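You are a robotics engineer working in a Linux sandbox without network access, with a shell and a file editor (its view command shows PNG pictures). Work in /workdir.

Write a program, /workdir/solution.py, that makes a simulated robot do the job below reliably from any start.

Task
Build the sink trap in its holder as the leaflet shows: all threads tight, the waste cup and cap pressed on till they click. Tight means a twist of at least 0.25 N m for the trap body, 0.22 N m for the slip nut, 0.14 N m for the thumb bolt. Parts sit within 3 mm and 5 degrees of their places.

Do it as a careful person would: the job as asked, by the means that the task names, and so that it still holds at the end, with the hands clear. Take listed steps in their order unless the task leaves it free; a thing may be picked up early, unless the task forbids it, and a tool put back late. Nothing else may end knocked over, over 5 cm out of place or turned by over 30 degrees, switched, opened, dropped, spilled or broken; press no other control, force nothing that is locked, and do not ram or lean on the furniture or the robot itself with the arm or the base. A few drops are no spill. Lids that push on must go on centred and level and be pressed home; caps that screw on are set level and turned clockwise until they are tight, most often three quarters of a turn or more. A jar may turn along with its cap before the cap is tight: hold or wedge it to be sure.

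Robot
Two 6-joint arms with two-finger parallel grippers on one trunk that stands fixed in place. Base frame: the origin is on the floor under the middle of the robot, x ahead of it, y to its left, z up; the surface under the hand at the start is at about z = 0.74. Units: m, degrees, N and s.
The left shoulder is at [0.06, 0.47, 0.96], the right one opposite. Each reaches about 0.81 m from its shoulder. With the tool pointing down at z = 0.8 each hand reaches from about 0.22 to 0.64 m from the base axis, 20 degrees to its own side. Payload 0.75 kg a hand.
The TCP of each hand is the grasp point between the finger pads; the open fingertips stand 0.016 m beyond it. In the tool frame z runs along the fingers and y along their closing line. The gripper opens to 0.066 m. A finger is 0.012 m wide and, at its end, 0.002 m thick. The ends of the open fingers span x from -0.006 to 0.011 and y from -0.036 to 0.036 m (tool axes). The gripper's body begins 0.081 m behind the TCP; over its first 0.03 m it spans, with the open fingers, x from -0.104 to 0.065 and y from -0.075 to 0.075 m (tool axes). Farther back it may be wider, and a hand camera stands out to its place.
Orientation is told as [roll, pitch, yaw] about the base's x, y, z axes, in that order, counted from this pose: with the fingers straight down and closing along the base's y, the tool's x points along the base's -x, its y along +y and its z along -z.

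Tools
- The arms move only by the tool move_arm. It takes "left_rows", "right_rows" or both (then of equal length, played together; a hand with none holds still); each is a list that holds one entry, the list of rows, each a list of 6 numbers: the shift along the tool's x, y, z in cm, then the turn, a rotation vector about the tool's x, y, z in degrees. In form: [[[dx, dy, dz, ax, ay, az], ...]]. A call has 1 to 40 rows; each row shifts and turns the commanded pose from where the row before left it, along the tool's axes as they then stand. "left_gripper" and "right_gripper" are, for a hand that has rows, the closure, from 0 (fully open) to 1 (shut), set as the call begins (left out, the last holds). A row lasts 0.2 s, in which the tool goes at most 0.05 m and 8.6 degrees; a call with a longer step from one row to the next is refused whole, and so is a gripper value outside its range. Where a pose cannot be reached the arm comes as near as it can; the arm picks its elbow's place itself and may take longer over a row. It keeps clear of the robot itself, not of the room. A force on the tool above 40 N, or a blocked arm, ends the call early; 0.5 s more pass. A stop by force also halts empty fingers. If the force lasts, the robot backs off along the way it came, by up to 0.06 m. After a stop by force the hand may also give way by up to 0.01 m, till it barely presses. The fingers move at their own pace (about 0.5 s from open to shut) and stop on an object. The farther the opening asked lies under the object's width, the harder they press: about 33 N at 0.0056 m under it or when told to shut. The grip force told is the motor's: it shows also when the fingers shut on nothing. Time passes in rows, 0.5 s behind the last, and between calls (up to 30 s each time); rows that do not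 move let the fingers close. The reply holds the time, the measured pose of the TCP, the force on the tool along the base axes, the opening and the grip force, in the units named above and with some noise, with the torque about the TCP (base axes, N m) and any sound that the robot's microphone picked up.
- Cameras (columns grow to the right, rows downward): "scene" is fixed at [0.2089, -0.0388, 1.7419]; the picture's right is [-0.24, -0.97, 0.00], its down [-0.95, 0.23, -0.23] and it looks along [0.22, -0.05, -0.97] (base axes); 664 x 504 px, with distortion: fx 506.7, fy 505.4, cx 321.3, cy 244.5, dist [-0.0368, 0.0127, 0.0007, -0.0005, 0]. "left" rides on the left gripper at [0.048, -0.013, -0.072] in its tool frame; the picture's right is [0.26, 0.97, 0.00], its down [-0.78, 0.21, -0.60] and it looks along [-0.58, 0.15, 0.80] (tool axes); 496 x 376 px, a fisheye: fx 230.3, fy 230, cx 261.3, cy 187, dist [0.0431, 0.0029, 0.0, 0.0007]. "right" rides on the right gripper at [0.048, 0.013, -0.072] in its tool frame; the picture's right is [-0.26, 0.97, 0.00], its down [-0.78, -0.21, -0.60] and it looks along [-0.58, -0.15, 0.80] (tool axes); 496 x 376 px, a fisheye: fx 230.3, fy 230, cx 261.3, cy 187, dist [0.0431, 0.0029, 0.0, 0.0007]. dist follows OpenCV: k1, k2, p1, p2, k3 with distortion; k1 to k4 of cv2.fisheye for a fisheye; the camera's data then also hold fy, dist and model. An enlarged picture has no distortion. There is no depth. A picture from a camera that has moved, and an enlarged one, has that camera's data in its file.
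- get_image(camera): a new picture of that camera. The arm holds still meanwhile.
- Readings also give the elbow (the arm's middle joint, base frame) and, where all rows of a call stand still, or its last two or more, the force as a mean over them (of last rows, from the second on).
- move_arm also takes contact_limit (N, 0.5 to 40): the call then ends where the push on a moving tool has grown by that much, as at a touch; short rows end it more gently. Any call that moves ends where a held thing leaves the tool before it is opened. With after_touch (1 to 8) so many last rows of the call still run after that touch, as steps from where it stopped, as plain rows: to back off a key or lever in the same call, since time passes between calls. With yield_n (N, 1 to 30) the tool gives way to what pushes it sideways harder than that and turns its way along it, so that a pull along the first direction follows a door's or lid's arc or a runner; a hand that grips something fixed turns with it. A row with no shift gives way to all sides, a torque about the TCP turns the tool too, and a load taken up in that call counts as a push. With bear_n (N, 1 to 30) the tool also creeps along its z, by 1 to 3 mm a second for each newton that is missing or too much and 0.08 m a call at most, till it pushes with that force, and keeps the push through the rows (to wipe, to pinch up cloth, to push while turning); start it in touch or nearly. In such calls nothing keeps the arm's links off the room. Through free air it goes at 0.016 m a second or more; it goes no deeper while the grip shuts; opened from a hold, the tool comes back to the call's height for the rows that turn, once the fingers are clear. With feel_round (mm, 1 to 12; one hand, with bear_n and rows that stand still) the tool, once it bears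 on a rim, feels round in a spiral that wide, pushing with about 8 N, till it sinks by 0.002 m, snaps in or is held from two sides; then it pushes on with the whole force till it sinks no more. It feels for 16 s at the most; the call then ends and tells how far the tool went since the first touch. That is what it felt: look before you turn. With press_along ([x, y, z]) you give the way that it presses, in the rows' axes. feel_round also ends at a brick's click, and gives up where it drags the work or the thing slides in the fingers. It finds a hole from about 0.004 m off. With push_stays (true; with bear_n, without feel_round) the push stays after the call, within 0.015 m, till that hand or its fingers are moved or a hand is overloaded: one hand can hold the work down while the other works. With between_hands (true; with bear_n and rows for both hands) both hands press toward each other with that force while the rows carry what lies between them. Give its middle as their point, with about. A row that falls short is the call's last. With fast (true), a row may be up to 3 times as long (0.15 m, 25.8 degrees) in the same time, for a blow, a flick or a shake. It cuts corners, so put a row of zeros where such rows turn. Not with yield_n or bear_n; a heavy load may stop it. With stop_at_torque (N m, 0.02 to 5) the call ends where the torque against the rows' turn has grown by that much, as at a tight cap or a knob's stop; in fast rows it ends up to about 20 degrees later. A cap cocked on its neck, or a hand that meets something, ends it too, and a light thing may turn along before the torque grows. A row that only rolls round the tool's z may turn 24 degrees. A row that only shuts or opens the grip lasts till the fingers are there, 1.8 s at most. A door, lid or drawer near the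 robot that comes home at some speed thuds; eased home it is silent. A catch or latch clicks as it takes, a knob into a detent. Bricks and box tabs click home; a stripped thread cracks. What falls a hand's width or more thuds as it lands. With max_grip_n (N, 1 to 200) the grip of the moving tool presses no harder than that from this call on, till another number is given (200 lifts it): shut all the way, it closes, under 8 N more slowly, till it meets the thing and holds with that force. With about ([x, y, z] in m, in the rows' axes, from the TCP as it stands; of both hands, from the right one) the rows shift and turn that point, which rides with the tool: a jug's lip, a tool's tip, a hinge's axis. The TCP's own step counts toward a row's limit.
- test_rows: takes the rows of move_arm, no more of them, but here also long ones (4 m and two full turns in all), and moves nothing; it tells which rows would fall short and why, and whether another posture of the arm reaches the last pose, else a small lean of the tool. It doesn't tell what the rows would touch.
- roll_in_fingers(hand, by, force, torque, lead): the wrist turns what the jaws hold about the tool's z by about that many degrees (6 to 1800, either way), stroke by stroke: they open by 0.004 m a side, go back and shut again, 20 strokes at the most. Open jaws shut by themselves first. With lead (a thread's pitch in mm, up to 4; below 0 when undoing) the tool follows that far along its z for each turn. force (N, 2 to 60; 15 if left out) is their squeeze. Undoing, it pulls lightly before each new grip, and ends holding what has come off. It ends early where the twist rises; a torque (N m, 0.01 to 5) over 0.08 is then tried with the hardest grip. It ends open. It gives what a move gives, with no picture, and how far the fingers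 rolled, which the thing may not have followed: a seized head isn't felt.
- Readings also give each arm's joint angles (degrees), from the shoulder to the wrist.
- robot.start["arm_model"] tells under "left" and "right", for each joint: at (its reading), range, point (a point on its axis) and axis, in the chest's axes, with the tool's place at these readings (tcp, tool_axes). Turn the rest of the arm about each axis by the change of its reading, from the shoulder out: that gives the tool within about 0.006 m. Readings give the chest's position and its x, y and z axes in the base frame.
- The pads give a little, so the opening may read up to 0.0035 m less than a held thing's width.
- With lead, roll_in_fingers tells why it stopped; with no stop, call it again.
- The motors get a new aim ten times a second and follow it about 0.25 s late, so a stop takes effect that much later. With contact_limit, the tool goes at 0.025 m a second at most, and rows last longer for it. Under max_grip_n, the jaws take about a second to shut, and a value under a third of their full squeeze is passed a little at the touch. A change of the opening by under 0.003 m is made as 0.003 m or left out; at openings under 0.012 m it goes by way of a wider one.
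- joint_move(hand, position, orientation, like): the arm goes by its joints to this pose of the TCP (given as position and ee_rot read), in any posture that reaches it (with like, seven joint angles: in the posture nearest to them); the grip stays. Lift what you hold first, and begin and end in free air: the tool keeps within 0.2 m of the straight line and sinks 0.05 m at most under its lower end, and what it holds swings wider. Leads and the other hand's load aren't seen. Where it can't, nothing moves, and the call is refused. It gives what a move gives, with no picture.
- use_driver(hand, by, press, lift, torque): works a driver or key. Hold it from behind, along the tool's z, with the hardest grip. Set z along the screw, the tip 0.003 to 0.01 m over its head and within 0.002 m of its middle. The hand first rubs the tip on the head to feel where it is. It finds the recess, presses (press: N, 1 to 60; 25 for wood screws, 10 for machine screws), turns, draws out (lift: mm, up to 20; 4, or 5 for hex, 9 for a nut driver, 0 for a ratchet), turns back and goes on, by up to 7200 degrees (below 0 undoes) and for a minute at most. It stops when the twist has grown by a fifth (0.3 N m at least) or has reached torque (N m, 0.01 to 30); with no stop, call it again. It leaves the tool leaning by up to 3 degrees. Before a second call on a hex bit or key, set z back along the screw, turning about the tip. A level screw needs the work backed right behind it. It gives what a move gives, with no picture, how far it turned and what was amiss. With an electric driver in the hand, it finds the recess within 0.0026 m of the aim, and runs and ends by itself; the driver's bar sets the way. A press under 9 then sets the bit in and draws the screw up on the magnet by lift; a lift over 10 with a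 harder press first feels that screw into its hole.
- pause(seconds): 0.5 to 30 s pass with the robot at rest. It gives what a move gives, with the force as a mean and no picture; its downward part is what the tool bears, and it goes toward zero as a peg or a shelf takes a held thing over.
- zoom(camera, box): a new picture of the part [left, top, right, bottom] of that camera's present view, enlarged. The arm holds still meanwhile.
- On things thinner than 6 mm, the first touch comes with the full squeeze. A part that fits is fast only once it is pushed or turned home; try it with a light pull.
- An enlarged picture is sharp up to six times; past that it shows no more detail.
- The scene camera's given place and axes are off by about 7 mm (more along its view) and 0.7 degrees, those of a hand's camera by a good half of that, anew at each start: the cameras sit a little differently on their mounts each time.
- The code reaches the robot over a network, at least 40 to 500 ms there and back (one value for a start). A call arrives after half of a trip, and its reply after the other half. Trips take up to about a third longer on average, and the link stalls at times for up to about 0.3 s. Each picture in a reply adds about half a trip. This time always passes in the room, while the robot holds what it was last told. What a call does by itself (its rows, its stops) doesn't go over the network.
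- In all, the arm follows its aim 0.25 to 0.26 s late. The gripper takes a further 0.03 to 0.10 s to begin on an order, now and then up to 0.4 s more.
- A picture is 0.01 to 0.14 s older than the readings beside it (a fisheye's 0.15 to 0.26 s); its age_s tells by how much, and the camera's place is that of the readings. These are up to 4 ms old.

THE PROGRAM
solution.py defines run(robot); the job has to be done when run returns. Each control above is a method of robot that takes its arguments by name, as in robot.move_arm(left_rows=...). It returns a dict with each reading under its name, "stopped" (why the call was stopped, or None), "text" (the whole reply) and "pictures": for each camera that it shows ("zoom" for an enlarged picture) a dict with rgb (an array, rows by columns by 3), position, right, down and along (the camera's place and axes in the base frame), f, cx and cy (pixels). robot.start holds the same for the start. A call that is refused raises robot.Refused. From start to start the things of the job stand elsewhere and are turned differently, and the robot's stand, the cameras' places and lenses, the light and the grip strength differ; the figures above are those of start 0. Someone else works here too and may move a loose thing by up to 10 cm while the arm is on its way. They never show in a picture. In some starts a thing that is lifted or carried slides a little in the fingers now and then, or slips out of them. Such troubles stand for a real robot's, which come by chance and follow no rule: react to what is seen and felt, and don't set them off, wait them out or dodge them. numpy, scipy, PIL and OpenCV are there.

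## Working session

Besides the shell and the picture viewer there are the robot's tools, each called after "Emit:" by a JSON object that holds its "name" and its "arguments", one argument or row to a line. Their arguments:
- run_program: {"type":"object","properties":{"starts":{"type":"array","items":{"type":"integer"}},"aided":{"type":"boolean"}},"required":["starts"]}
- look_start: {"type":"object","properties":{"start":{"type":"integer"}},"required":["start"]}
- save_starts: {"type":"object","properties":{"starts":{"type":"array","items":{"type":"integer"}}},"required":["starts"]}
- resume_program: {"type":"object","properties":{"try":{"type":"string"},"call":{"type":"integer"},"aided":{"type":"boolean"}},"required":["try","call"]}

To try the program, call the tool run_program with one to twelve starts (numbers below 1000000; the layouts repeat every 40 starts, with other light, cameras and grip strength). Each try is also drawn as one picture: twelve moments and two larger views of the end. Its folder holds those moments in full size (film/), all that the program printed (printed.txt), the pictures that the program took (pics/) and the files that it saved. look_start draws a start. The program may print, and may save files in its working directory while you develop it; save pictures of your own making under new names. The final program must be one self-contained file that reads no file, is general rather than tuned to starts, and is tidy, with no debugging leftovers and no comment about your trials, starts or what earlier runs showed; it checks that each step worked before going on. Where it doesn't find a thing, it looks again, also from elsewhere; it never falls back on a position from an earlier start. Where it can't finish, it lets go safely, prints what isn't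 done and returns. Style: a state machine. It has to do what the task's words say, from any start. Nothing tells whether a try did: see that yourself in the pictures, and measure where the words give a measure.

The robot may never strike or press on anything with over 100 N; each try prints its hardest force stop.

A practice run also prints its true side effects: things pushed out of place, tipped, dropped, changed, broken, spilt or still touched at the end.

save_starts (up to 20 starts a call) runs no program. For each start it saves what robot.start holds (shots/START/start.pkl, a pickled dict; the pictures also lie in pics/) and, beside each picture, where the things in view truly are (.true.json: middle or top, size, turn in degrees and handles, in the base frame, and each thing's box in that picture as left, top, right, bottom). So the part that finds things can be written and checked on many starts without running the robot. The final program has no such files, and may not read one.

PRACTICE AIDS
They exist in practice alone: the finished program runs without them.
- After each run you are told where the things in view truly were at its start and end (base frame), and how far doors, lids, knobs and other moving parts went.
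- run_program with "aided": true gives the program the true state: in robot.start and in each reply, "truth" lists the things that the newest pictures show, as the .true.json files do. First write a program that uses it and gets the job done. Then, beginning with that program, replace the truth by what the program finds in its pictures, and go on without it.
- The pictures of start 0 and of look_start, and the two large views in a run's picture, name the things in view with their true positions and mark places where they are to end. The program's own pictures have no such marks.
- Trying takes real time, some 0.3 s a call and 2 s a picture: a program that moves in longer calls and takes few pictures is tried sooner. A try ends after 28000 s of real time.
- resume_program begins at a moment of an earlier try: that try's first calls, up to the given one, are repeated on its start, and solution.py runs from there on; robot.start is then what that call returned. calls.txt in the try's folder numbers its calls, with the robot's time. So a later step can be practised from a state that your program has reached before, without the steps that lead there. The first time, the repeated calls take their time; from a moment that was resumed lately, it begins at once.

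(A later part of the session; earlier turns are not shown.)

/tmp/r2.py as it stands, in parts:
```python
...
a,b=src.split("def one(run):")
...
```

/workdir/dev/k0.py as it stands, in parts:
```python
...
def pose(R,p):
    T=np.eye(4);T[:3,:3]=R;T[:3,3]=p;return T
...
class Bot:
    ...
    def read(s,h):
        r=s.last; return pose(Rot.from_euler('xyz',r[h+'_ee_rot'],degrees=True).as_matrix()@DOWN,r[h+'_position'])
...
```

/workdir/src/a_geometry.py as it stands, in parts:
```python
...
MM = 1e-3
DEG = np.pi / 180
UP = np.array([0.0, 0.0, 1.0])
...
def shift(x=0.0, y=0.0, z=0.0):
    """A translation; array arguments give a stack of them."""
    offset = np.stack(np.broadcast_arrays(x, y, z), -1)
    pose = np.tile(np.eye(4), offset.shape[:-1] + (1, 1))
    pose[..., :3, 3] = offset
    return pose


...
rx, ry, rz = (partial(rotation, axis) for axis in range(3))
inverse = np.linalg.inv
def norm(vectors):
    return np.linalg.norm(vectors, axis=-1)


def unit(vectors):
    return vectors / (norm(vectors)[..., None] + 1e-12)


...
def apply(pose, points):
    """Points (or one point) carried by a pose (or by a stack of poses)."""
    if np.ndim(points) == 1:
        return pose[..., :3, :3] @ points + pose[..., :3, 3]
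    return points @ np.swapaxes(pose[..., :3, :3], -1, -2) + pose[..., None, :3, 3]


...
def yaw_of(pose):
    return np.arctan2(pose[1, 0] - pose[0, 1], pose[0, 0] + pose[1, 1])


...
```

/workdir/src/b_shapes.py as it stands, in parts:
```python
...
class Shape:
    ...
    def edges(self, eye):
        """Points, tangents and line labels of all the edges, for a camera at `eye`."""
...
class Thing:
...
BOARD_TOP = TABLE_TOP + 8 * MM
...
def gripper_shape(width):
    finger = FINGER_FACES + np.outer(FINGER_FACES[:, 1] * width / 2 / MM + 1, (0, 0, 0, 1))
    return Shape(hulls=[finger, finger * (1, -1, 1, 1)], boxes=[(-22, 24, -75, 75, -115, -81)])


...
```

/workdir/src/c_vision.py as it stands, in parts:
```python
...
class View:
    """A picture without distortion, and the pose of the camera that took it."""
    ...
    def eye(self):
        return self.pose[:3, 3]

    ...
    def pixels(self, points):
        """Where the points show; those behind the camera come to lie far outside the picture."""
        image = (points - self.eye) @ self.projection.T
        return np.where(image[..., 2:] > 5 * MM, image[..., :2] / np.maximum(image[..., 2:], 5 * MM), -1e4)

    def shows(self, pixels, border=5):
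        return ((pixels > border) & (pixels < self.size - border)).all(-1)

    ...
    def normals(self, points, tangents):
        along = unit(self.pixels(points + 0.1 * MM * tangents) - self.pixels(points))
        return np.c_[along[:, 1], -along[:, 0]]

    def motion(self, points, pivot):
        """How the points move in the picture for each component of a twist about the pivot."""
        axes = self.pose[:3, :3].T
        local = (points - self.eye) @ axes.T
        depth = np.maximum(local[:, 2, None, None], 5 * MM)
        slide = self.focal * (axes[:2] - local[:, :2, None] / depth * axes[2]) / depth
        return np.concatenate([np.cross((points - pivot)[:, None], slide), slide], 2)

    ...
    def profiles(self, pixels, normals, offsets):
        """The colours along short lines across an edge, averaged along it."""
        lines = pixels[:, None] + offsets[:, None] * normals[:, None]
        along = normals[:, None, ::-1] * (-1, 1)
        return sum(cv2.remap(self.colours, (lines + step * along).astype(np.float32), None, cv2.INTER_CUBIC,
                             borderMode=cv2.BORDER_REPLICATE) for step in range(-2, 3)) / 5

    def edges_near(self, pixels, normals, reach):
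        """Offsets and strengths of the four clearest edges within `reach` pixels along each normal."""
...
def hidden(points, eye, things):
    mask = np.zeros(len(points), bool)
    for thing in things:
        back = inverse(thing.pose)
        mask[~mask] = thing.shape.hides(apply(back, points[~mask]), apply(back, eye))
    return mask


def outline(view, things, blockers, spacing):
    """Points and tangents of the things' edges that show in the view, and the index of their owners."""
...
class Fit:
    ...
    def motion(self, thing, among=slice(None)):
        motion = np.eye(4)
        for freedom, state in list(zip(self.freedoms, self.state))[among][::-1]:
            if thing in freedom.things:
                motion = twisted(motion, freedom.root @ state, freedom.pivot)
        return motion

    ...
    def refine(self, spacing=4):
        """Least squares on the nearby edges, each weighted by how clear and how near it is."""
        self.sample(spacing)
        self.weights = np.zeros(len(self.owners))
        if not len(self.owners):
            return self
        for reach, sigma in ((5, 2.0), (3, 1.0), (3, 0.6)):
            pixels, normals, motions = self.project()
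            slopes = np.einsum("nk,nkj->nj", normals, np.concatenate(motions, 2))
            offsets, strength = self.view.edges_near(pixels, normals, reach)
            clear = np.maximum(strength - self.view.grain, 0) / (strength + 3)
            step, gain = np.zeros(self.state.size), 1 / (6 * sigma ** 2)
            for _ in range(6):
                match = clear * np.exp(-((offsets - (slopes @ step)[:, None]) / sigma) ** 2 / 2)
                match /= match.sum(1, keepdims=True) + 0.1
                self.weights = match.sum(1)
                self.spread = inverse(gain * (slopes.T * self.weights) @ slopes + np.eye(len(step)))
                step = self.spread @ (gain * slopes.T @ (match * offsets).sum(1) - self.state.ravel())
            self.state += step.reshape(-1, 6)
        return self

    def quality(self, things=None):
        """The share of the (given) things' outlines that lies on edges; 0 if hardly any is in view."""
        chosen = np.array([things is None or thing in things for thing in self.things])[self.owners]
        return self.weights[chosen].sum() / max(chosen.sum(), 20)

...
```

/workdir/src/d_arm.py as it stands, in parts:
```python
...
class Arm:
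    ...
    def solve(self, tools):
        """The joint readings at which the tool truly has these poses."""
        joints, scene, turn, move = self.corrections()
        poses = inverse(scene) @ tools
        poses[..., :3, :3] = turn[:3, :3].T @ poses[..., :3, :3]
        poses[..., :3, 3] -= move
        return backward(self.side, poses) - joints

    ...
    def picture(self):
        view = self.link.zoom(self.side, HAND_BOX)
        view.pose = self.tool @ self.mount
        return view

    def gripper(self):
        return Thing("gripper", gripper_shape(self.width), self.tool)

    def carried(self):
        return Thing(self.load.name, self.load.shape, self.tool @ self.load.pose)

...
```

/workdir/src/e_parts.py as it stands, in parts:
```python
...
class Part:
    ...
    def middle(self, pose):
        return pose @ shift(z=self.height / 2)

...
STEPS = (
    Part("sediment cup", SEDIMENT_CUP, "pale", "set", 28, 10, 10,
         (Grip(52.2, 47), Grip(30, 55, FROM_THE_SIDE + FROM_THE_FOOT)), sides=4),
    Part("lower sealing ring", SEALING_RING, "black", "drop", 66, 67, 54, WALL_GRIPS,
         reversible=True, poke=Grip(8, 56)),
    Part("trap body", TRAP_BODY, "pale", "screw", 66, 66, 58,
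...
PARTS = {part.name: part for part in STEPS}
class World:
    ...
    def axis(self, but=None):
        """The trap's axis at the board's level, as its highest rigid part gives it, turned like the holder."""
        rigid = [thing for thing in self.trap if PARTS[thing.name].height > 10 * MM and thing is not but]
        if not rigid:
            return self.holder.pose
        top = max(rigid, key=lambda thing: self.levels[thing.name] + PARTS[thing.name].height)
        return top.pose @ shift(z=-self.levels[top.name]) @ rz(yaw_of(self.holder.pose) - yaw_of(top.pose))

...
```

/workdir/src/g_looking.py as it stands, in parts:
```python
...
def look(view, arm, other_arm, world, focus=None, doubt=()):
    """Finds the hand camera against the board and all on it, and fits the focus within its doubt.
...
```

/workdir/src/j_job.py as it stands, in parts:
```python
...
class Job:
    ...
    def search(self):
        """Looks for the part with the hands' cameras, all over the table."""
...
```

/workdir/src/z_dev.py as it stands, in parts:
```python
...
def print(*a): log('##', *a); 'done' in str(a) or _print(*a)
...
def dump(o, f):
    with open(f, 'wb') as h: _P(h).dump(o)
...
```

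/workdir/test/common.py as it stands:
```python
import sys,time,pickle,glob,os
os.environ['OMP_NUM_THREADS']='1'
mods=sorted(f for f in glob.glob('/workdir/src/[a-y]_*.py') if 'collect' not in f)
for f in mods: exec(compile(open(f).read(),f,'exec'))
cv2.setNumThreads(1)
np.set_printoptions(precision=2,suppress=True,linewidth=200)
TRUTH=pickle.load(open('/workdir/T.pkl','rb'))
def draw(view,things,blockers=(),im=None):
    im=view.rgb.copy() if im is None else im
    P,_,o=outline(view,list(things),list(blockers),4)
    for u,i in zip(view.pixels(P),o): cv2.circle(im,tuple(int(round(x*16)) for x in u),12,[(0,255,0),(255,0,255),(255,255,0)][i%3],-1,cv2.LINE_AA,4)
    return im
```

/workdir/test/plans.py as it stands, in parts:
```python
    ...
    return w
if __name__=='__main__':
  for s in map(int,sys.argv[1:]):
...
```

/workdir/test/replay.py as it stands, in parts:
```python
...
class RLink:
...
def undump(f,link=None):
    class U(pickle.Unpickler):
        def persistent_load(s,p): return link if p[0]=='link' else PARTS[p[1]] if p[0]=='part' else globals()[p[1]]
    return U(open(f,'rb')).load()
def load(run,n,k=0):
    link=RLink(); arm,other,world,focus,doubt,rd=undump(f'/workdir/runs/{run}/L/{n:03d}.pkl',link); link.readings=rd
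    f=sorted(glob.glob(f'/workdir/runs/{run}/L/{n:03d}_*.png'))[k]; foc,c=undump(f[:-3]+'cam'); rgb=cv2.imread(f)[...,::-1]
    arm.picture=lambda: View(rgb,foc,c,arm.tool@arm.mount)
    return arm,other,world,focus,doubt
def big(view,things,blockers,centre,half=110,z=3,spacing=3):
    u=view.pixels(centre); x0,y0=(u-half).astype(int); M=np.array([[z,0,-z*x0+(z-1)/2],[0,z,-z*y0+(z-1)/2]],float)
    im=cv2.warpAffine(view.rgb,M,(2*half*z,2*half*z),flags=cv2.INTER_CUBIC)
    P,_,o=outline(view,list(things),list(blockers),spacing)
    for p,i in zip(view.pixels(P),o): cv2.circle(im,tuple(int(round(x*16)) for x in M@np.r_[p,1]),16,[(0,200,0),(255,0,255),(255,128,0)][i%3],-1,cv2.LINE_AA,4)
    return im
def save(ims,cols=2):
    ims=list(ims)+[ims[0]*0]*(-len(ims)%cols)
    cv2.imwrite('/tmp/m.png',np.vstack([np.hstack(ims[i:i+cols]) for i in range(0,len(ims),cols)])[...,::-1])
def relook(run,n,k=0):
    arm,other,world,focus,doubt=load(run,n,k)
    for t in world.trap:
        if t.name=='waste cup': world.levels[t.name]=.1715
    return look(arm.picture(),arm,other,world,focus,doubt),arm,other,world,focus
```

View /tmp/m.png

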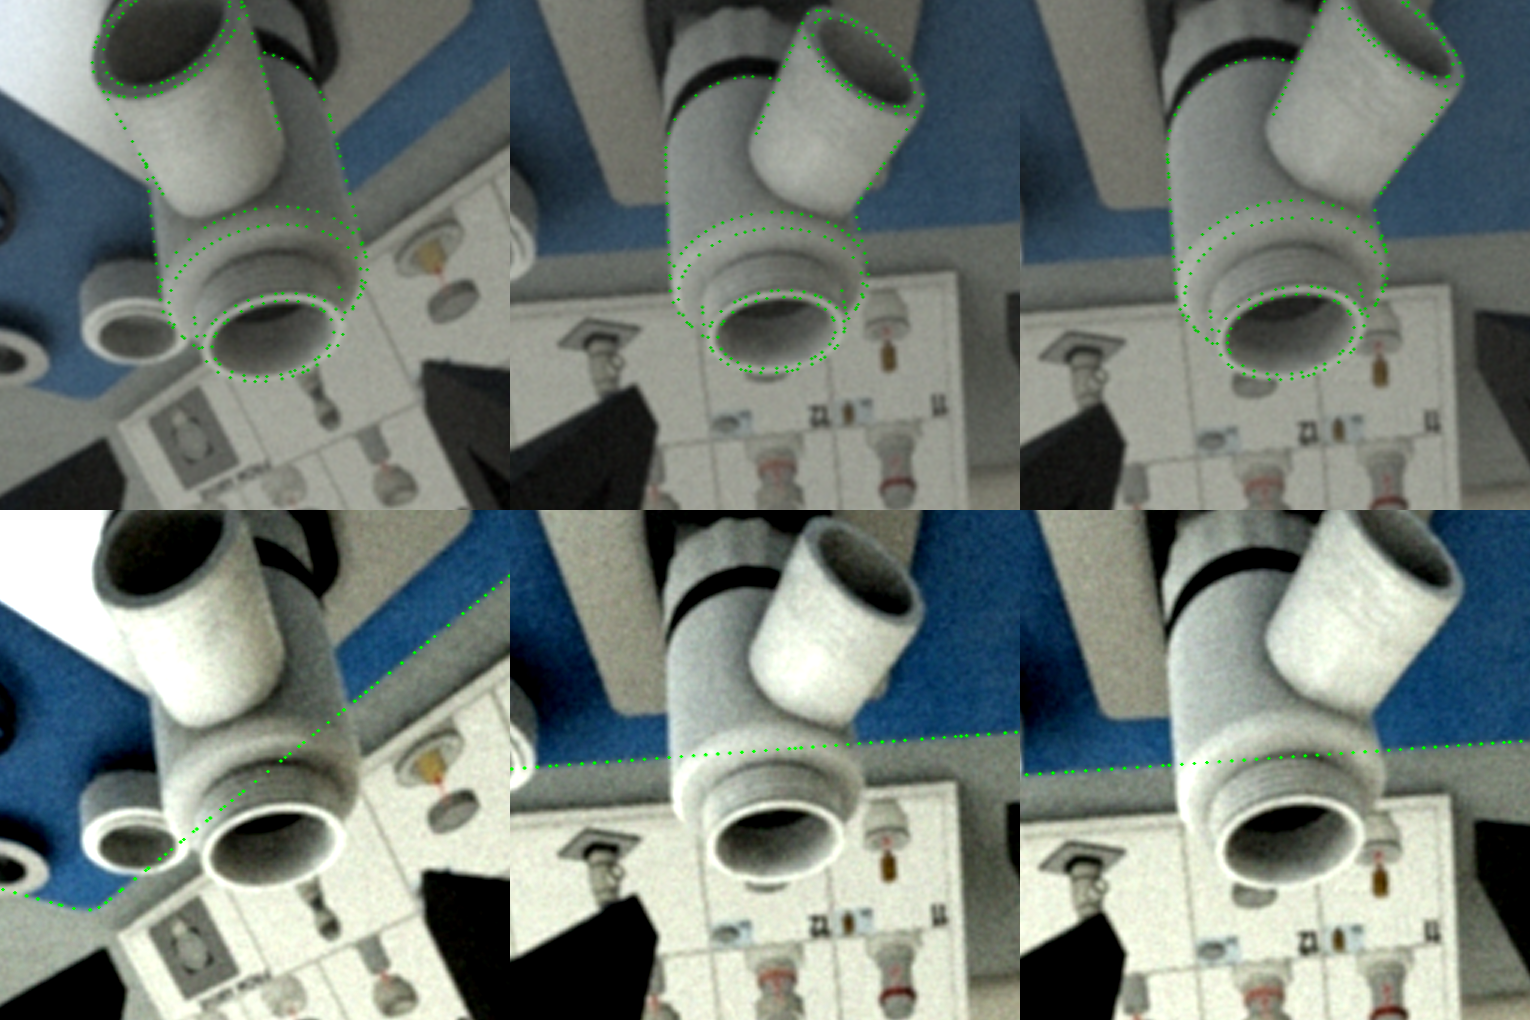

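```bash
cd /workdir && cat > test/sits.py <<'EOF'
exec(open('/workdir/test/replay.py').read())
import re,collections, multiprocessing as mp
jobs=[]
for d in sorted(glob.glob('/workdir/runs/03[4-9]_*')):
    L=open(d+'/out.txt').read().split('\n')
    for i,l in enumerate(L):
        if l.startswith('  sits') and L[i-1].startswith('  look'):
            jobs.append((d.split('/')[-1],int(L[i-1].split()[0][4:]),L[i-1]))
def one(j):
    run,n,line=j
    m=re.search(r'err\[(.*?)\]',line)
    if not m: return
    e=np.array(m.group(1).split(),float)
    arm,other,world,focus,doubt=load(run,n)
    v=arm.picture(); ray=unit(PARTS[focus.name].middle(focus.pose)[:3,3]-v.eye); dist=norm(PARTS[focus.name].middle(focus.pose)[:3,3]-v.eye)
    ray=world.board.pose[:3,:3].T@ray
    return focus.name,run,n,e@ray,norm(e-ray*(e@ray)),dist,line.split('tilt')[-1].split()[0]
R=collections.defaultdict(list)
for r in map(one,jobs):
    if r: R[r[0]].append(r)
for k,v in R.items():
    a=np.array([x[3:6] for x in v]); ok=abs(a[:,0])<8
    print(f'{k:20s} n{len(v)} depth med {np.median(a[ok,0]):.2f} sd {a[ok,0].std():.2f} min {a[ok,0].min():.1f} max {a[ok,0].max():.1f} | across med {np.median(a[ok,1]):.2f} max {a[ok,1].max():.1f} dist {a[:,2].mean():.3f}', [(x[1][2:],x[2],round(x[3],1),round(x[4],1),x[6]) for x in v if np.hypot(x[3],x[4])>2.6][:8])
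EOF
python3 test/sits.py; grep -h -B1 "sits False" runs/036_*/out.txt | grep -v "^--" | paste - - | sed 's/  */ /g' | awk '{$3="";$4="";print}' | cut -c1-220 | head -50
```

```text
sediment cup         n23 depth med -0.21 sd 0.76 min -1.5 max 2.3 | across med 0.45 max 1.8 dist 0.169 [('4_start3', 11, np.float64(2.3), np.float64(1.8), '1/0')]
lower sealing ring   n23 depth med 0.16 sd 1.50 min -0.5 max 7.1 | across med 0.72 max 3.5 dist 0.164 [('6_start2', 17, np.float64(7.1), np.float64(3.5), '1/10')]
trap body            n53 depth med -2.39 sd 1.14 min -4.9 max 0.5 | across med 1.12 max 10.5 dist 0.172 [('4_start0', 29, np.float64(-3.1), np.float64(0.9), '1/0'), ('4_start0', 37, np.float64(-3.3), np.float64(1.2), '2/0'), ('4_start0', 38, np.float64(-3.3), np.float64(0.7), '1/0'), ('4_start0', 39, np.float64(-4.4), np.float64(1.8), '0/0'), ('4_start14', 37, np.float64(-2.8), np.float64(0.7), '1/0'), ('4_start15', 30, np.float64(-2.8), np.float64(0.9), '1/0'), ('4_start15', 38, np.float64(-3.6), np.float64(0.8), '1/0'), ('4_start19', 38, np.float64(-2.8), np.float64(0.3), '2/0')]
dip tube             n37 depth med -0.56 sd 0.73 min -2.8 max 1.0 | across med 0.64 max 2.5 dist 0.173 [('4_start3', 41, np.float64(-2.8), np.float64(2.1), '4/0')]
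red washer           n21 depth med -0.47 sd 1.02 min -1.6 max 2.0 | across med 0.93 max 18.9 dist 0.157 [('4_start2', 59, np.float64(2.0), np.float64(18.9), '0/0'), ('4_start3', 49, np.float64(-1.4), np.float64(2.4), '0/0')]
slip nut             n42 depth med -0.49 sd 0.38 min -1.2 max 0.7 | across med 0.71 max 1.8 dist 0.156 [('4_start2', 68, np.float64(16.2), np.float64(9.2), '0/0'), ('4_start2', 77, np.float64(16.1), np.float64(8.2), '1/0')]
waste cup            n38 depth med -1.75 sd 1.34 min -4.3 max 1.1 | across med 0.70 max 3.4 dist 0.161 [('4_start14', 80, np.float64(-2.6), np.float64(0.7), '1/0'), ('4_start14', 83, np.float64(-3.0), np.float64(0.9), '1/0'), ('4_start14', 92, np.float64(-2.8), np.float64(0.5), '1/0'), ('4_start14', 95, np.float64(-2.9), np.float64(0.2), '1/0'), ('4_start14', 98, np.float64(-2.8), np.float64(0.4), '1/0'), ('4_start14', 104, np.float64(-2.6), np.float64(0.6), '1/0'), ('4_start19', 86, np.float64(-3.2), np.float64(0.5), '1/0'), ('4_start19', 89, np.float64(-3.3), np.float64(1.1), '1/0')]
upper sealing ring   n35 depth med 0.47 sd 1.22 min -1.0 max 3.6 | across med 0.60 max 4.0 dist 0.160 [('4_start2', 91, np.float64(15.4), np.float64(12.7), '3/3'), ('4_start2', 92, np.float64(18.0), np.float64(9.3), '4/3'), ('4_start2', 93, np.float64(8.2), np.float64(18.3), '4/3'), ('4_start2', 100, np.float64(18.4), np.float64(11.3), '5/4'), ('4_start2', 101, np.float64(17.8), np.float64(13.6), '4/4'), ('4_start2', 102, np.float64(18.6), np.float64(9.8), '6/4'), ('4_start4', 81, np.float64(0.7), np.float64(4.0), '2/5'), ('4_start4', 82, np.float64(2.4), np.float64(1.4), '6/5')]
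waste strainer       n17 depth med -0.17 sd 0.51 min -1.4 max 0.7 | across med 0.30 max 0.9 dist 0.163 []
thumb bolt           n34 depth med -0.68 sd 0.54 min -1.6 max 0.5 | across med 0.63 max 1.5 dist 0.163 []
waste cap            n17 depth med -0.39 sd 0.37 min -1.2 max 0.2 | across med 0.91 max 1.5 dist 0.155 []
look50 l   d0.1° [-0. -0.2 0.2] focus0.78 [-2.7 1.3 -0.1] 5° err[ 0.3 0.1 0.3] tilt 4/0 0.4s sits False [-2.6 1.6 91. ] level 91.0 tilt 4.1
look51 r   d0.2° [ 0.7 0.4 -0.3] focus0.81 [-0.9 -4.3 -0.7] 4° err[ 0.3 -0.9 -0.3] tilt 4/0 0.3s sits False [-0.6 -3.8 90.3] level 91.0 tilt 4.2
look52 r   d0.1° [-0.1 -0. 0.2] focus0.84 [-0.8 -1.4 -0.8] 4° err[ 0.8 0.7 -0.4] tilt 3/0 0.3s sits False [-0.7 -1.6 90.2] level 91.0 tilt 3.6
look59 r   d0.1° [-0.1 0.4 0.1] focus0.78 [-1.8 -2. -0.7] 3° err[ 0.1 -0.8 -0.2] tilt 3/0 0.4s sits False [-1.4 -1.8 90.3] level 91.0 tilt 3.2
look46 l   d0.1° [ 0.9 -0.3 -0. ] focus0.82 [-0.1 2.2 0.4] 3° err[ 0.4 0.3 0.8] tilt 3/0 0.4s sits False [-0.8 2.4 91.3] level 91.0 tilt 3.6
look47 r   d0.0° [ 0.2 -0.2 0.5] focus0.85 [-4. -1.7 0.3] 4° err[-0.9 -0.3 0.8] tilt 4/0 0.3s sits False [-3.4 -1.7 91.5] level 91.0 tilt 4.1
look29 r   d0.2° [ 0.1 -0.2 -0.3] focus0.67 [-1.6 0.7 2.2] 2° err[-2. 0.9 2.4] tilt 2/0 1.6s sits False [-1.1 0.4 67.8] level 65.7 tilt 1.6
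look30 r   d0.1° [-0.4 0.4 0.6] focus0.73 [-1.4 -0.5 2.3] 3° err[-2.7 -1.3 2.8] tilt 2/0 1.6s sits False [-1.9 -0.1 68.1] level 65.7 tilt 1.8
look31 r   d0.1° [ 0.2 0.2 0.3] focus0.72 [-1.8 -0.1 2.3] 4° err[-2.5 -1.5 2.8] tilt 1/0 1.6s sits False [-2.2 0.2 68.1] level 65.7 tilt 1.5
look109 r   d0.1° [-0.1 -0.3 -0.6] focus0.75 [ 3.3 2.6 15.5] 2° err[-1.1 -3.3 -0.7] tilt 0/0 1.2s sits False [ 2.4 2.3 81.2] level 65.7 tilt 0.3
look110 r   d0.2° [-0.3 0.3 -0.1] focus0.70 [ 1.8 1.7 15.8] 1° err[-1.8 -3.8 -0.4] tilt 0/0 1.0s sits False [ 1.6 1.3 81.5] level 65.7 tilt 0.3
look44 l   d0.1° [-0.1 0. -0.4] focus0.81 [-1.9 2.3 0.1] 4° err[-0.6 0.6 0.5] tilt 3/0 0.4s sits False [-1.8 1.9 91. ] level 91.0 tilt 3.8
look85 r   d0.1° [-0. -0. -0.5] focus0.74 [ 0.3 -1.1 1. ] 5° err[ 1.7 1.5 -0.5] tilt 5/4 0.5s sits False [ 0.8 -0.2 210.2] level 209.4 tilt 4.3
look86 r   d0.2° [ 0.1 -0. 0.3] focus0.69 [ 0.6 -0.2 0.3] 3° err[ 1.6 1.5 -0.9] tilt 4/4 0.6s sits False [ 0.6 0. 209.8] level 209.4 tilt 3.0
look87 l   d0.2° [ 0.6 0.5 0.2] focus0.74 [ 1. -3. -0.7] 4° err[ 2.1 -1.5 -2.1] tilt 3/4 0.5s sits False [ 0.6 -3.8 208.7] level 209.4 tilt 3.2
look47 l   d0.1° [ 0.2 -0.2 -0.1] focus0.78 [-2.6 1.6 -1.2] 5° err[-0.4 0. -0.5] tilt 4/0 0.4s sits False [-2.4 2.1 89.9] level 91.0 tilt 4.6
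look48 l   d0.0° [ 0.1 -0.4 0.6] focus0.79 [-2.7 2.8 -0.9] 5° err[-0.4 0.2 -0.4] tilt 5/0 0.4s sits False [-2.7 2.7 90.1] level 91.0 tilt 5.3
look49 l   d0.0° [-0.1 0.1 0.1] focus0.80 [-2.1 2. -0.5] 5° err[-0. -0.2 0.1] tilt 4/0 0.4s sits False [-2.3 2. 90.5] level 91.0 tilt 4.9
look56 r   d0.1° [-0.6 -0.2 0.4] focus0.81 [-1. -1.4 0.5] 4° err[-0.4 -0.2 0.9] tilt 3/0 0.4s sits False [-1.2 -1.6 91.4] level 91.0 tilt 3.0
look57 r   d0.2° [ 0.5 -0.2 0.2] focus0.83 [-3.6 -0.3 0.6] 4° err[-1.1 -0. 1. ] tilt 4/0 0.3s sits False [-3.2 -0.6 91.6] level 91.0 tilt 4.1
look58 l   d0.0° [ 0.1 0. 0.2] focus0.78 [-1.7 2.7 -0.8] 5° err[ 0.4 -0.2 -0.4] tilt 5/0 0.3s sits False [-2.4 2.8 90.1] level 91.0 tilt 5.1
look81 r   d0.1° [-0.1 0.1 -0.2] focus0.81 [ 0.7 0.3 -1. ] 2° err[ 0.1 -0.6 -0.4] tilt 2/0 0.3s sits False [ 0.7 0. 208.4] level 209.4 tilt 2.1
look83 r   d0.0° [-0.1 -0. -0.2] focus0.83 [ 0.7 -0.2 0.7] 3° err[ 0.4 -0.3 1.6] tilt 3/0 0.4s sits False [ 0.8 -0.2 210.4] level 209.4 tilt 2.6
look84 r   d0.0° [ 0. -0.1 0. ] focus0.83 [ 0.3 -0.6 -0.6] 3° err[ 0.1 -0.1 0.2] tilt 2/0 0.3s sits False [ 0.4 -0.4 209. ] level 209.4 tilt 2.0
look83 r   d0.1° [-0.3 -0.3 0.1] focus0.81 [ 0.1 0.2 -1.2] 3° err[ 0.9 0.9 -0.6] tilt 2/0 0.3s sits False [ 0.5 0.5 208.2] level 209.4 tilt 2.1
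```

```bash
cd /workdir && cat > test/tube2.py <<'EOF'
exec(open('/workdir/test/replay.py').read())
ims=[]
for run,n in (('036_start21',47),('036_start21',57),('036_start1',50)):
    fit,arm,other,world,focus=relook(run,n)
    c=apply(focus.pose,UP*.068)
    ideal=Thing('t',focus.shape,world.axis(but=focus)@shift(z=.091))
    others=[t for t in world.trap if t is not focus]
    im=big(fit.view,[ideal],[arm.gripper()]+others,c,half=64,z=4,spacing=5)
    im2=big(fit.view,[focus],[arm.gripper()]+others,c,half=64,z=4,spacing=5)
    ims.append((im,im2))
save([np.clip((i[k].astype(float)-30)*1.4,0,255).astype(np.uint8) for k in (0,1) for i in ims],3)
EOF
python3 test/tube2.py
```

```text
(no output)
```

View /tmp/m.png

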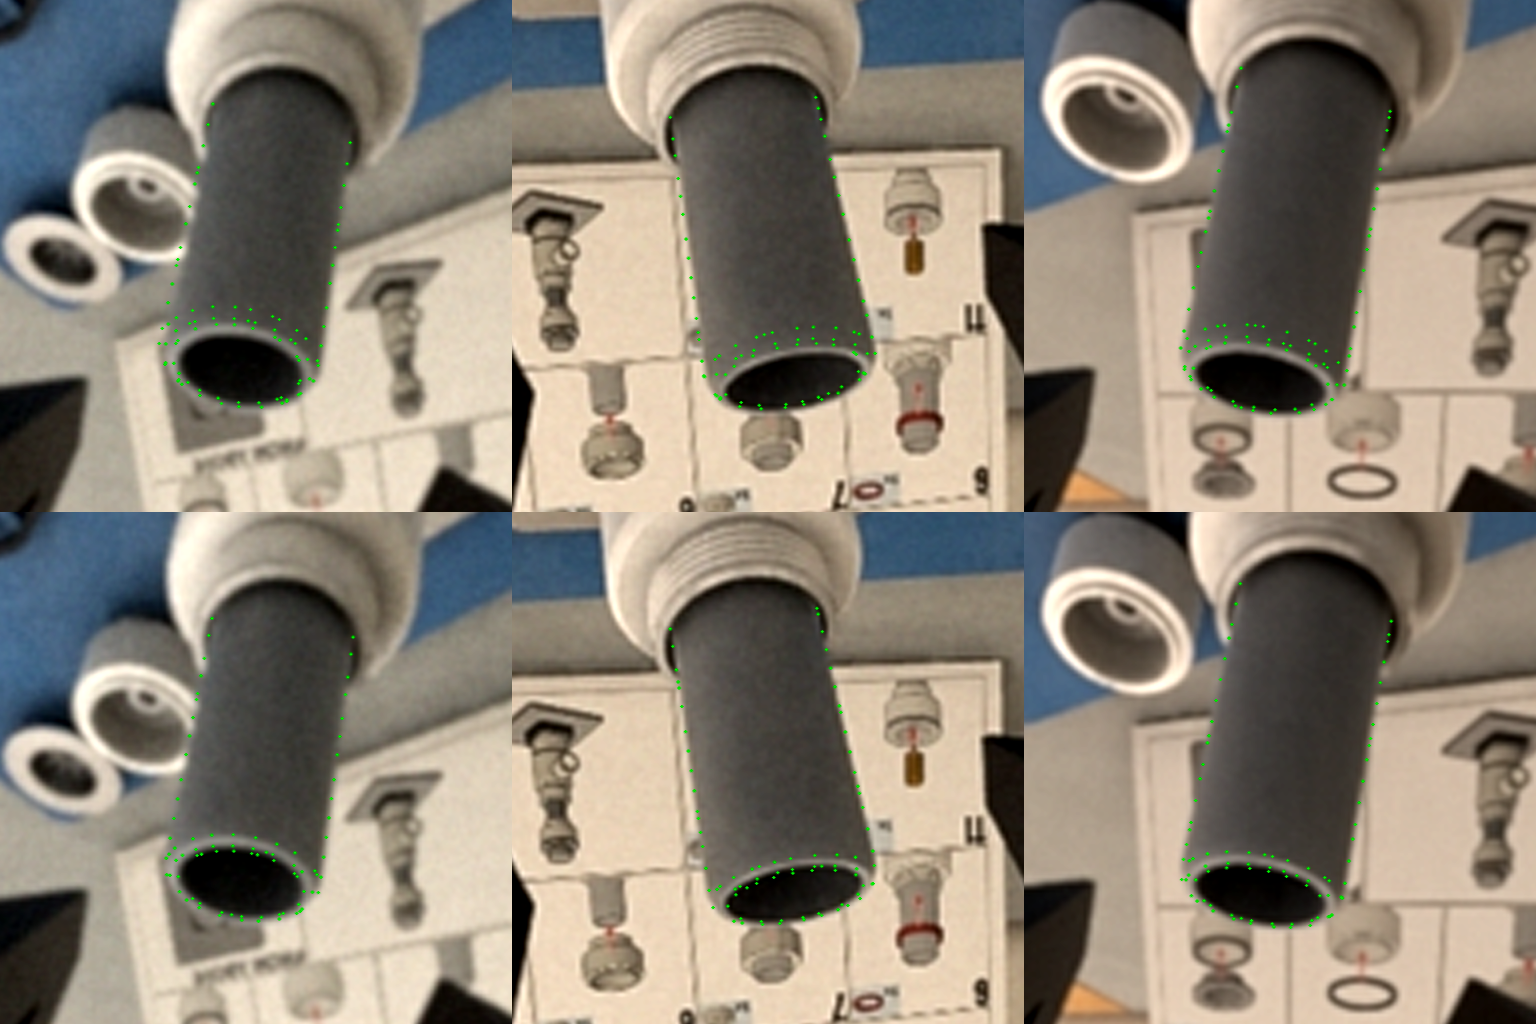

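```bash
cd /workdir && cat > test/skew.py <<'EOF'
exec(open('/workdir/test/replay.py').read())
# averaged profile across high-contrast edges: symmetric in which space?
for run,n in (('036_start21',47),('036_start21',57),('036_start1',50),('036_start19',30),('036_start2',50),('036_start31',50)):
    arm,*_=load(run,n); v=arm.picture()
    E,A=v.edge_map; P=np.argwhere(E)[:,::-1].astype(float); a=A[E]; N=np.c_[np.cos(a),np.sin(a)]
    off=np.arange(-7,7.01,.25); pr=v.profiles(P,N,off).mean(2)
    flip=pr[:,-1]<pr[:,0]; pr[flip]=pr[flip,::-1]
    lo,hi=pr[:,:8].mean(1),pr[:,-8:].mean(1)
    ok=(hi>2.2*lo)&(hi-lo>60)&(np.ptp(pr[:,:10],axis=1)<6)&(np.ptp(pr[:,-10:],axis=1)<8)
    out=[]
    for g in (1,1.5,2.2):
        q=(np.maximum(pr[ok],0)**g-lo[ok,None]**g)/(hi[ok,None]**g-lo[ok,None]**g)
        q=np.maximum.accumulate(q,1)
        x=np.array([np.interp([.1,.5,.9],r,off) for r in q]); m=np.median(x-x[:,1:2],0)
        out.append(f'g{g}: {m[0]:.2f}/{m[2]:.2f} mid {np.median(x[:,1]):.2f}')
    print(run,n,ok.sum(),out)
EOF
python3 test/skew.py
```

```text
036_start21 47 1161 ['g1: -1.13/1.17 mid 0.00', 'g1.5: -1.14/1.10 mid 0.18', 'g2.2: -1.10/1.00 mid 0.41']
036_start21 57 1415 ['g1: -0.71/0.64 mid 0.03', 'g1.5: -0.71/0.56 mid 0.16', 'g2.2: -0.66/0.48 mid 0.29']
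036_start1 50 1370 ['g1: -0.91/0.91 mid -0.03', 'g1.5: -0.93/0.84 mid 0.11', 'g2.2: -0.89/0.75 mid 0.28']
036_start19 30 1616 ['g1: -1.11/1.15 mid -0.01', 'g1.5: -1.11/1.06 mid 0.18', 'g2.2: -1.04/0.95 mid 0.42']Traceback (most recent call last):
  File "/workdir/test/skew.py", line 4, in <module>
    arm,*_=load(run,n); v=arm.picture()
           ~~~~^^^^^^^
  File "<string>", line 9, in load
  File "<string>", line 7, in undump
FileNotFoundError: [Errno 2] No such file or directory: '/workdir/runs/036_start2/L/050.pkl'
```

```bash
cd /workdir && cat > test/collect_trap.py <<'EOF'
exec(open('/workdir/test/replay.py').read())
import re,collections, multiprocessing as mp
jobs=collections.defaultdict(list)
for d in sorted(glob.glob('/workdir/runs/036_*')):
    run=d.split('/')[-1]; last=None
    if run in('036_start19','036_start10'): continue
    for l in open(d+'/out.txt'):
        if l.startswith('  look') and 'err[' in l and 'FAILED' not in l:
            n=int(l.split()[0][4:]); jobs[run].append((run,n,l))
def one(j):
    run,n,l=j
    arm,other,world,focus,doubt=load(run,n)
    if focus is not None and focus not in world.trap: return
    if not world.trap or (focus is not None and focus is not world.trap[-1]): return
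    name=world.trap[-1].name
    if n%2 and focus is None and name in('sediment cup','lower sealing ring','upper sealing ring','red washer','waste strainer'): return
    try: fit=look(arm.picture(),arm,other,world,focus,doubt)
    except Setback: return
    if fit.quality()<.7: return
    e=np.array(re.search(r'err\[(.*?)\]',l).group(1).split(),float)*1e-3
    th=world.trap[-1]; p=PARTS[name]
    mid=apply(th.pose,np.array([.0147*(p.sides==1),0,p.height/2]))-world.board.pose[:3,:3]@e
    pose=shift(*mid)@rz(yaw_of(th.pose))@shift(-.0147*(p.sides==1),0,-p.height/2)
    if abs(pose[2,3]-BOARD_TOP-p.seat*MM)<.0008: pose[2,3]=BOARD_TOP+p.seat*MM
    else: return
    blk=[arm.gripper(),other.gripper()]+([arm.carried()] if arm.load else [])+world.trap[:-1]
    P,_,_=outline(fit.view,[Thing(name,th.shape,pose)],blk,4)
    if len(P)<25: return
    return dict(run=run,n=n,name=name,pose=pose,cam=(fit.view.focal,fit.view.centre,fit.view.pose),blk=[(b.name,b.pose,arm.width if b is blk[0] else other.width) for b in blk])
al=[j for v in jobs.values() for j in v]; print(len(al))
with mp.Pool(2) as P: R=[r for r in P.imap(one,al,8) if r]
pickle.dump(R,open('/workdir/intrap.pkl','wb')); print(collections.Counter(r['name'] for r in R))
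EOF
time python3 test/collect_trap.py
```

```text
1055
Counter({'dip tube': 56, 'trap body': 48, 'slip nut': 45, 'thumb bolt': 39, 'waste cup': 37, 'red washer': 30, 'upper sealing ring': 27, 'lower sealing ring': 24, 'waste strainer': 24, 'sediment cup': 22, 'waste cap': 9})
real	1m56.764s
user	3m45.366s
sys	0m3.743s
```

```bash
cd /workdir && cat > test/refit.py <<'EOF'
exec(open('/workdir/test/replay.py').read())
R=pickle.load(open('/workdir/intrap.pkl','rb'))
def data(name,shape):
    out=[]
    for r in R:
        if r['name']!=name: continue
        v=View(cv2.imread(f"/workdir/runs/{r['run']}/L/{r['n']:03d}_0.png")[...,::-1],*r['cam'])
        blk=[Thing(n,gripper_shape(w) if n=='gripper' else PARTS[n].shape,p) for n,p,w in r['blk']]
        out.append((v,r['pose'],blk))
    return out
def run(name,shape=None):
    shape=shape or PARTS[name].shape; D=data(name,shape); rows=[]
    for v,pose,blk in D:
        pts,tan,lab=shape.edges(apply(inverse(pose),v.eye))
        kid=lab>=40; kp=shape.kids[0][0] if shape.kids else np.eye(4)
        loc=np.where(kid[:,None],apply(inverse(kp),pts),pts); rad=unit(loc*(1,1,0)); ax=np.tile(UP,(len(pts),1))
        rad[kid]=rad[kid]@kp[:3,:3].T; ax[kid]=ax[kid]@kp[:3,:3].T
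        P=apply(pose,pts); u=v.pixels(P); k=np.flatnonzero(v.shows(u)&~hidden(P,v.eye,[Thing(name,shape,pose)]+blk))
        k=k[np.unique((u[k]//4).astype(int)@(1,1000)+lab[k]*10**6,return_index=True)[1]]
        P,u,lab=P[k],u[k],lab[k].copy(); N=v.normals(P,tan[k]@pose[:3,:3].T)
        fl=lab%40>20; lab[fl]-=(lab[fl]%40-21)%2
        M=np.einsum('nk,nkj->nj',N,v.motion(P,pose[:3,3]))
        jr=(M[:,3:]*(rad[k]@pose[:3,:3].T)).sum(1)*MM; jz=(M[:,3:]*(ax[k]@pose[:3,:3].T)).sum(1)*MM
        off,st=v.edges_near(u,N,4); clear=np.maximum(st-v.grain,0)/(st+3)
        rows.append((lab,jr,jz,M*np.r_[.2*DEG,.2*DEG,3*DEG,.45*MM,.45*MM,.2*MM],off,clear))
    labs=sorted(set(np.concatenate([r[0] for r in rows]))); ix={l:i for i,l in enumerate(labs)}; n=2*len(labs)
    th=np.zeros(n); loc=np.zeros((len(rows),6))
    for sigma in (1.5,1.5,1,1,1,.7,.7,.7,.6,.6,.6,.6):
        H=np.eye(n)/1.5**2; g=np.zeros(n); W=np.zeros(len(labs)); C=np.zeros(len(labs)); st=[]
        for j,(lab,jr,jz,M,off,clear) in enumerate(rows):
            J=np.zeros((len(lab),n)); i=np.array([ix[l] for l in lab]); J[np.arange(len(lab)),2*i]=jr; J[np.arange(len(lab)),2*i+1]=jz
            m=clear*np.exp(-((off-(J@th+M@loc[j])[:,None])/sigma)**2/2); m/=m.sum(1,keepdims=True)+.1; w=m.sum(1); y=(m*off).sum(1); gain=1/(6*sigma**2)
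            np.add.at(W,i,w); np.add.at(C,i,1)
            A=inverse(gain*(M.T*w)@M+np.eye(6)); B=gain*(J.T*w)@M; b=gain*M.T@y
            H+=gain*(J.T*w)@J-B@A@B.T; g+=gain*J.T@y-B@A@b; st.append((A,B,b))
        th=np.linalg.solve(H,g)
        for j,(A,B,b) in enumerate(st): loc[j]=A@(b-B.T@th)
    print(name,len(rows),'mean local',loc.mean(0))
    sd=np.sqrt(np.diag(inverse(H)))
    for l in labs:
        i=ix[l]; sh=shape.kids[0][1] if l>=40 else shape; m=l%40
        if m<20: p=sh.points[sh.labels==m]*1e3; d=f'rim r{norm(p[:,:2]).mean():.2f} z{p[0,2]:.2f}'
        else: d=f'flank {sh.flanks[(m-21)//2]*1e3}'
        print(f'   {l:2d} {d:32s} dr {th[2*i]:+.2f}±{sd[2*i]:.2f} dz {th[2*i+1]:+.2f}±{sd[2*i+1]:.2f} w {W[i]/C[i]:.2f} n {C[i]/len(rows):.0f}')
if __name__=='__main__':
  for p in STEPS:
    if len(sys.argv)<2 or p.name in sys.argv[1:]: run(p.name)
EOF
python3 test/refit.py
```

```text
sediment cup 22 mean local [ 0.13  0.25 -0.03  0.45 -0.2   0.02]
    0 rim r21.00 z56.00                dr -0.36±0.05 dz +0.43±0.09 w 0.88 n 39
    1 rim r22.65 z56.00                dr +0.04±0.05 dz +0.64±0.09 w 0.82 n 42
    2 rim r28.00 z22.20                dr +0.61±0.07 dz +1.12±0.16 w 0.72 n 30
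    3 rim r28.00 z44.00                dr -0.02±0.06 dz +0.65±0.12 w 0.65 n 35
    4 rim r24.38 z0.00                 dr +0.26±0.20 dz +1.11±0.45 w 0.28 n 23
   21 flank [24.  45.5 53.5]           dr +0.01±0.08 dz +0.00±1.50 w 0.70 n 7
   23 flank [28.35 23.   42.5 ]        dr +0.07±0.06 dz -0.00±1.50 w 0.84 n 15
lower sealing ring 24 mean local [ 0.06  0.   -0.    0.32 -0.29  0.  ]
    0 rim r24.50 z0.00                 dr -0.25±0.15 dz +1.45±0.94 w 0.83 n 3
    1 rim r24.50 z3.80                 dr -0.14±0.07 dz +0.70±0.16 w 0.82 n 25
    2 rim r28.50 z0.00                 dr -0.16±0.07 dz +0.57±0.16 w 0.86 n 27
    3 rim r28.50 z3.80                 dr +0.03±0.05 dz -2.48±0.14 w 0.72 n 34
trap body 48 mean local [-0.08  0.09 -0.07  0.6   0.08 -0.12]
    0 rim r28.50 z0.00                 dr +0.01±0.07 dz +1.40±0.28 w 0.85 n 14
    1 rim r25.30 z0.00                 dr +0.01±1.04 dz +0.00±1.45 w 0.90 n 0
    2 rim r28.50 z52.10                dr +0.03±0.03 dz +0.07±0.09 w 0.79 n 48
    3 rim r26.40 z55.10                dr +0.15±0.03 dz +0.52±0.09 w 0.73 n 46
    4 rim r19.00 z68.00                dr +0.72±0.03 dz +1.18±0.09 w 0.84 n 37
    5 rim r16.40 z68.00                dr +1.00±0.03 dz +1.20±0.09 w 0.84 n 31
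   21 flank [28.5  1.5 51. ]           dr -0.10±0.03 dz +0.00±1.50 w 0.80 n 21
   23 flank [20.  57.5 65.5]           dr -0.22±0.05 dz +0.00±1.50 w 0.79 n 7
   40 rim r15.30 z57.80                dr +0.08±0.06 dz +0.17±0.05 w 0.75 n 21
   41 rim r13.00 z57.80                dr -0.20±0.08 dz +0.18±0.05 w 0.71 n 17
   61 flank [15.3 30.5 55.5]           dr +0.46±0.03 dz +0.00±1.50 w 0.82 n 23
dip tube 56 mean local [ 0.24  0.16 -0.    0.13 -0.37  0.  ]
    3 rim r15.85 z93.50                dr -1.28±0.05 dz +1.56±0.08 w 0.48 n 24
    4 rim r14.60 z95.00                dr -0.40±0.04 dz +0.09±0.06 w 0.74 n 27
    5 rim r12.90 z95.00                dr -0.11±0.04 dz +0.78±0.06 w 0.83 n 23
   21 flank [15.85  2.5  92.5 ]        dr +0.07±0.02 dz +0.00±1.50 w 0.83 n 43
red washer 30 mean local [ 0.01  0.02 -0.    0.11 -0.18  0.01]
    0 rim r17.20 z0.00                 dr -0.09±0.18 dz +1.22±0.70 w 0.81 n 4
    1 rim r17.20 z7.00                 dr -0.06±0.06 dz +0.33±0.14 w 0.87 n 25
    2 rim r20.00 z0.00                 dr -0.18±0.07 dz +0.36±0.17 w 0.88 n 25
    3 rim r20.00 z7.00                 dr -0.05±0.04 dz +0.35±0.13 w 0.72 n 31
slip nut 45 mean local [-0.11 -0.07  0.13 -0.25  0.43  0.  ]
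    0 rim r24.10 z0.00                 dr -0.02±0.05 dz +0.61±0.14 w 0.86 n 30
    1 rim r24.10 z20.00                dr -0.03±0.03 dz +0.58±0.10 w 0.83 n 41
    2 rim r16.10 z20.00                dr +0.37±0.05 dz +0.73±0.13 w 0.86 n 19
   21 flank [24.45  1.5  18.5 ]        dr -0.03±0.05 dz +0.00±1.50 w 0.77 n 11
waste cup 37 mean local [-0.13  0.06  0.    0.02  0.11  0.  ]
    0 rim r19.80 z0.00                 dr +0.01±0.18 dz +0.14±0.29 w 0.86 n 13
    1 rim r28.50 z15.20                dr -0.02±0.05 dz +0.23±0.12 w 0.83 n 29
    2 rim r28.50 z38.00                dr -0.10±0.04 dz +0.37±0.07 w 0.79 n 52
    3 rim r22.60 z41.00                dr -0.26±0.04 dz -0.53±0.07 w 0.72 n 41
    4 rim r20.50 z41.00                dr +0.78±0.04 dz +0.29±0.07 w 0.84 n 38
   21 flank [19.8  1.5 12.5]           dr +0.04±0.60 dz +0.00±1.50 w 0.84 n 0
   23 flank [28.5 15.5 36.5]           dr -0.02±0.04 dz -0.00±1.50 w 0.86 n 18
upper sealing ring 27 mean local [-0.01  0.01 -0.   -0.12  0.17  0.01]
    0 rim r24.50 z0.00                 dr -1.41±0.21 dz +3.02±0.51 w 0.79 n 3
    1 rim r24.50 z3.80                 dr -1.06±0.04 dz -0.42±0.09 w 0.84 n 42
    2 rim r28.50 z0.00                 dr -0.13±0.07 dz +0.43±0.13 w 0.89 n 22
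    3 rim r28.50 z3.80                 dr -0.10±0.04 dz +0.29±0.09 w 0.72 n 47
waste strainer 24 mean local [-0.06  0.06  0.   -0.08 -0.08 -0.  ]
    0 rim r30.00 z17.00                dr -0.09±0.05 dz +0.35±0.08 w 0.84 n 52
    1 rim r18.30 z17.00                dr -0.14±0.05 dz +0.34±0.08 w 0.84 n 36
    2 rim r30.00 z15.00                dr -0.09±0.07 dz -0.71±0.10 w 0.84 n 27
thumb bolt 39 mean local [-0.05 -0.12 -0.   -0.41  0.23  0.  ]
    0 rim r9.60 z12.00                 dr +0.11±0.12 dz +0.69±0.44 w 0.73 n 3
    1 rim r8.60 z42.00                 dr -0.29±0.06 dz +0.90±0.08 w 0.76 n 16
   21 flank [ 9.6 12.5 39.5]           dr +0.20±0.04 dz -0.00±1.50 w 0.81 n 19
waste cap 9 mean local [-0.06 -0.04 -0.   -0.67  0.42  0.01]
    0 rim r21.00 z0.00                 dr -0.29±0.21 dz +0.12±0.30 w 0.80 n 20
    1 rim r21.00 z11.20                dr +0.01±0.10 dz +0.45±0.16 w 0.82 n 37
   21 flank [21.   1.5  8.5]           dr -0.40±0.20 dz +0.00±1.50 w 0.65 n 6
```

```bash
cd /workdir && cat > test/s21.py <<'EOF'
exec(open('/workdir/test/replay.py').read())
job,*_=undump('/workdir/runs/036_start21/L/job284.pkl',RLink()); w=job.world
v=View(*undump('/workdir/runs/036_start21/L/scene284.pkl')); v.pose=w.scene_mending@v.pose
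old,*_=undump('/workdir/runs/036_start21/L/job270.pkl',RLink())
print({k:(t.pose[:3,3]*1e3).round() for k,t in w.loose.items()}, v.eye)
im=draw(v,[*w.loose.values(),w.holder,*w.trap,old.world.loose['waste cup'],old.world.loose['waste strainer']])
cv2.imwrite('/tmp/m.png',cv2.resize(im[...,::-1],None,fx=.9,fy=.9,interpolation=cv2.INTER_AREA)); print(im.shape)
print(TRUTH[21]['trap body'], TRUTH[21]['dip tube'])
EOF
python3 test/s21.py
```

```text
{'red washer': array([310., -68., 747.]), 'upper sealing ring': array([ 444., -142.,  755.]), 'slip nut': array([310.,  75., 746.]), 'thumb bolt': array([331., 181., 758.]), 'waste cap': array([ 358., -205.,  748.]), 'dip tube': array([488., -16., 839.]), 'waste strainer': array([244.,  33., 770.]), 'waste cup': array([269., 149., 769.])} [0.21 0.67 1.4 ]
(1142, 1338, 3)
{'name': 'trap body', 'centre': [0.547, 0.215, 0.776], 'size': [0.056, 0.086, 0.068], 'yaw': 8.0, 'tilt': 90, 'foot_top_z': [0.748, 0.804], 'box': [434, 145, 459, 159]} {'name': 'dip tube', 'centre': [0.367, 0.243, 0.795], 'size': [0.031, 0.031, 0.095], 'yaw': 51.0, 'tilt': 0, 'foot_top_z': [0.748, 0.843], 'box': [450, 77, 499, 112]}
```

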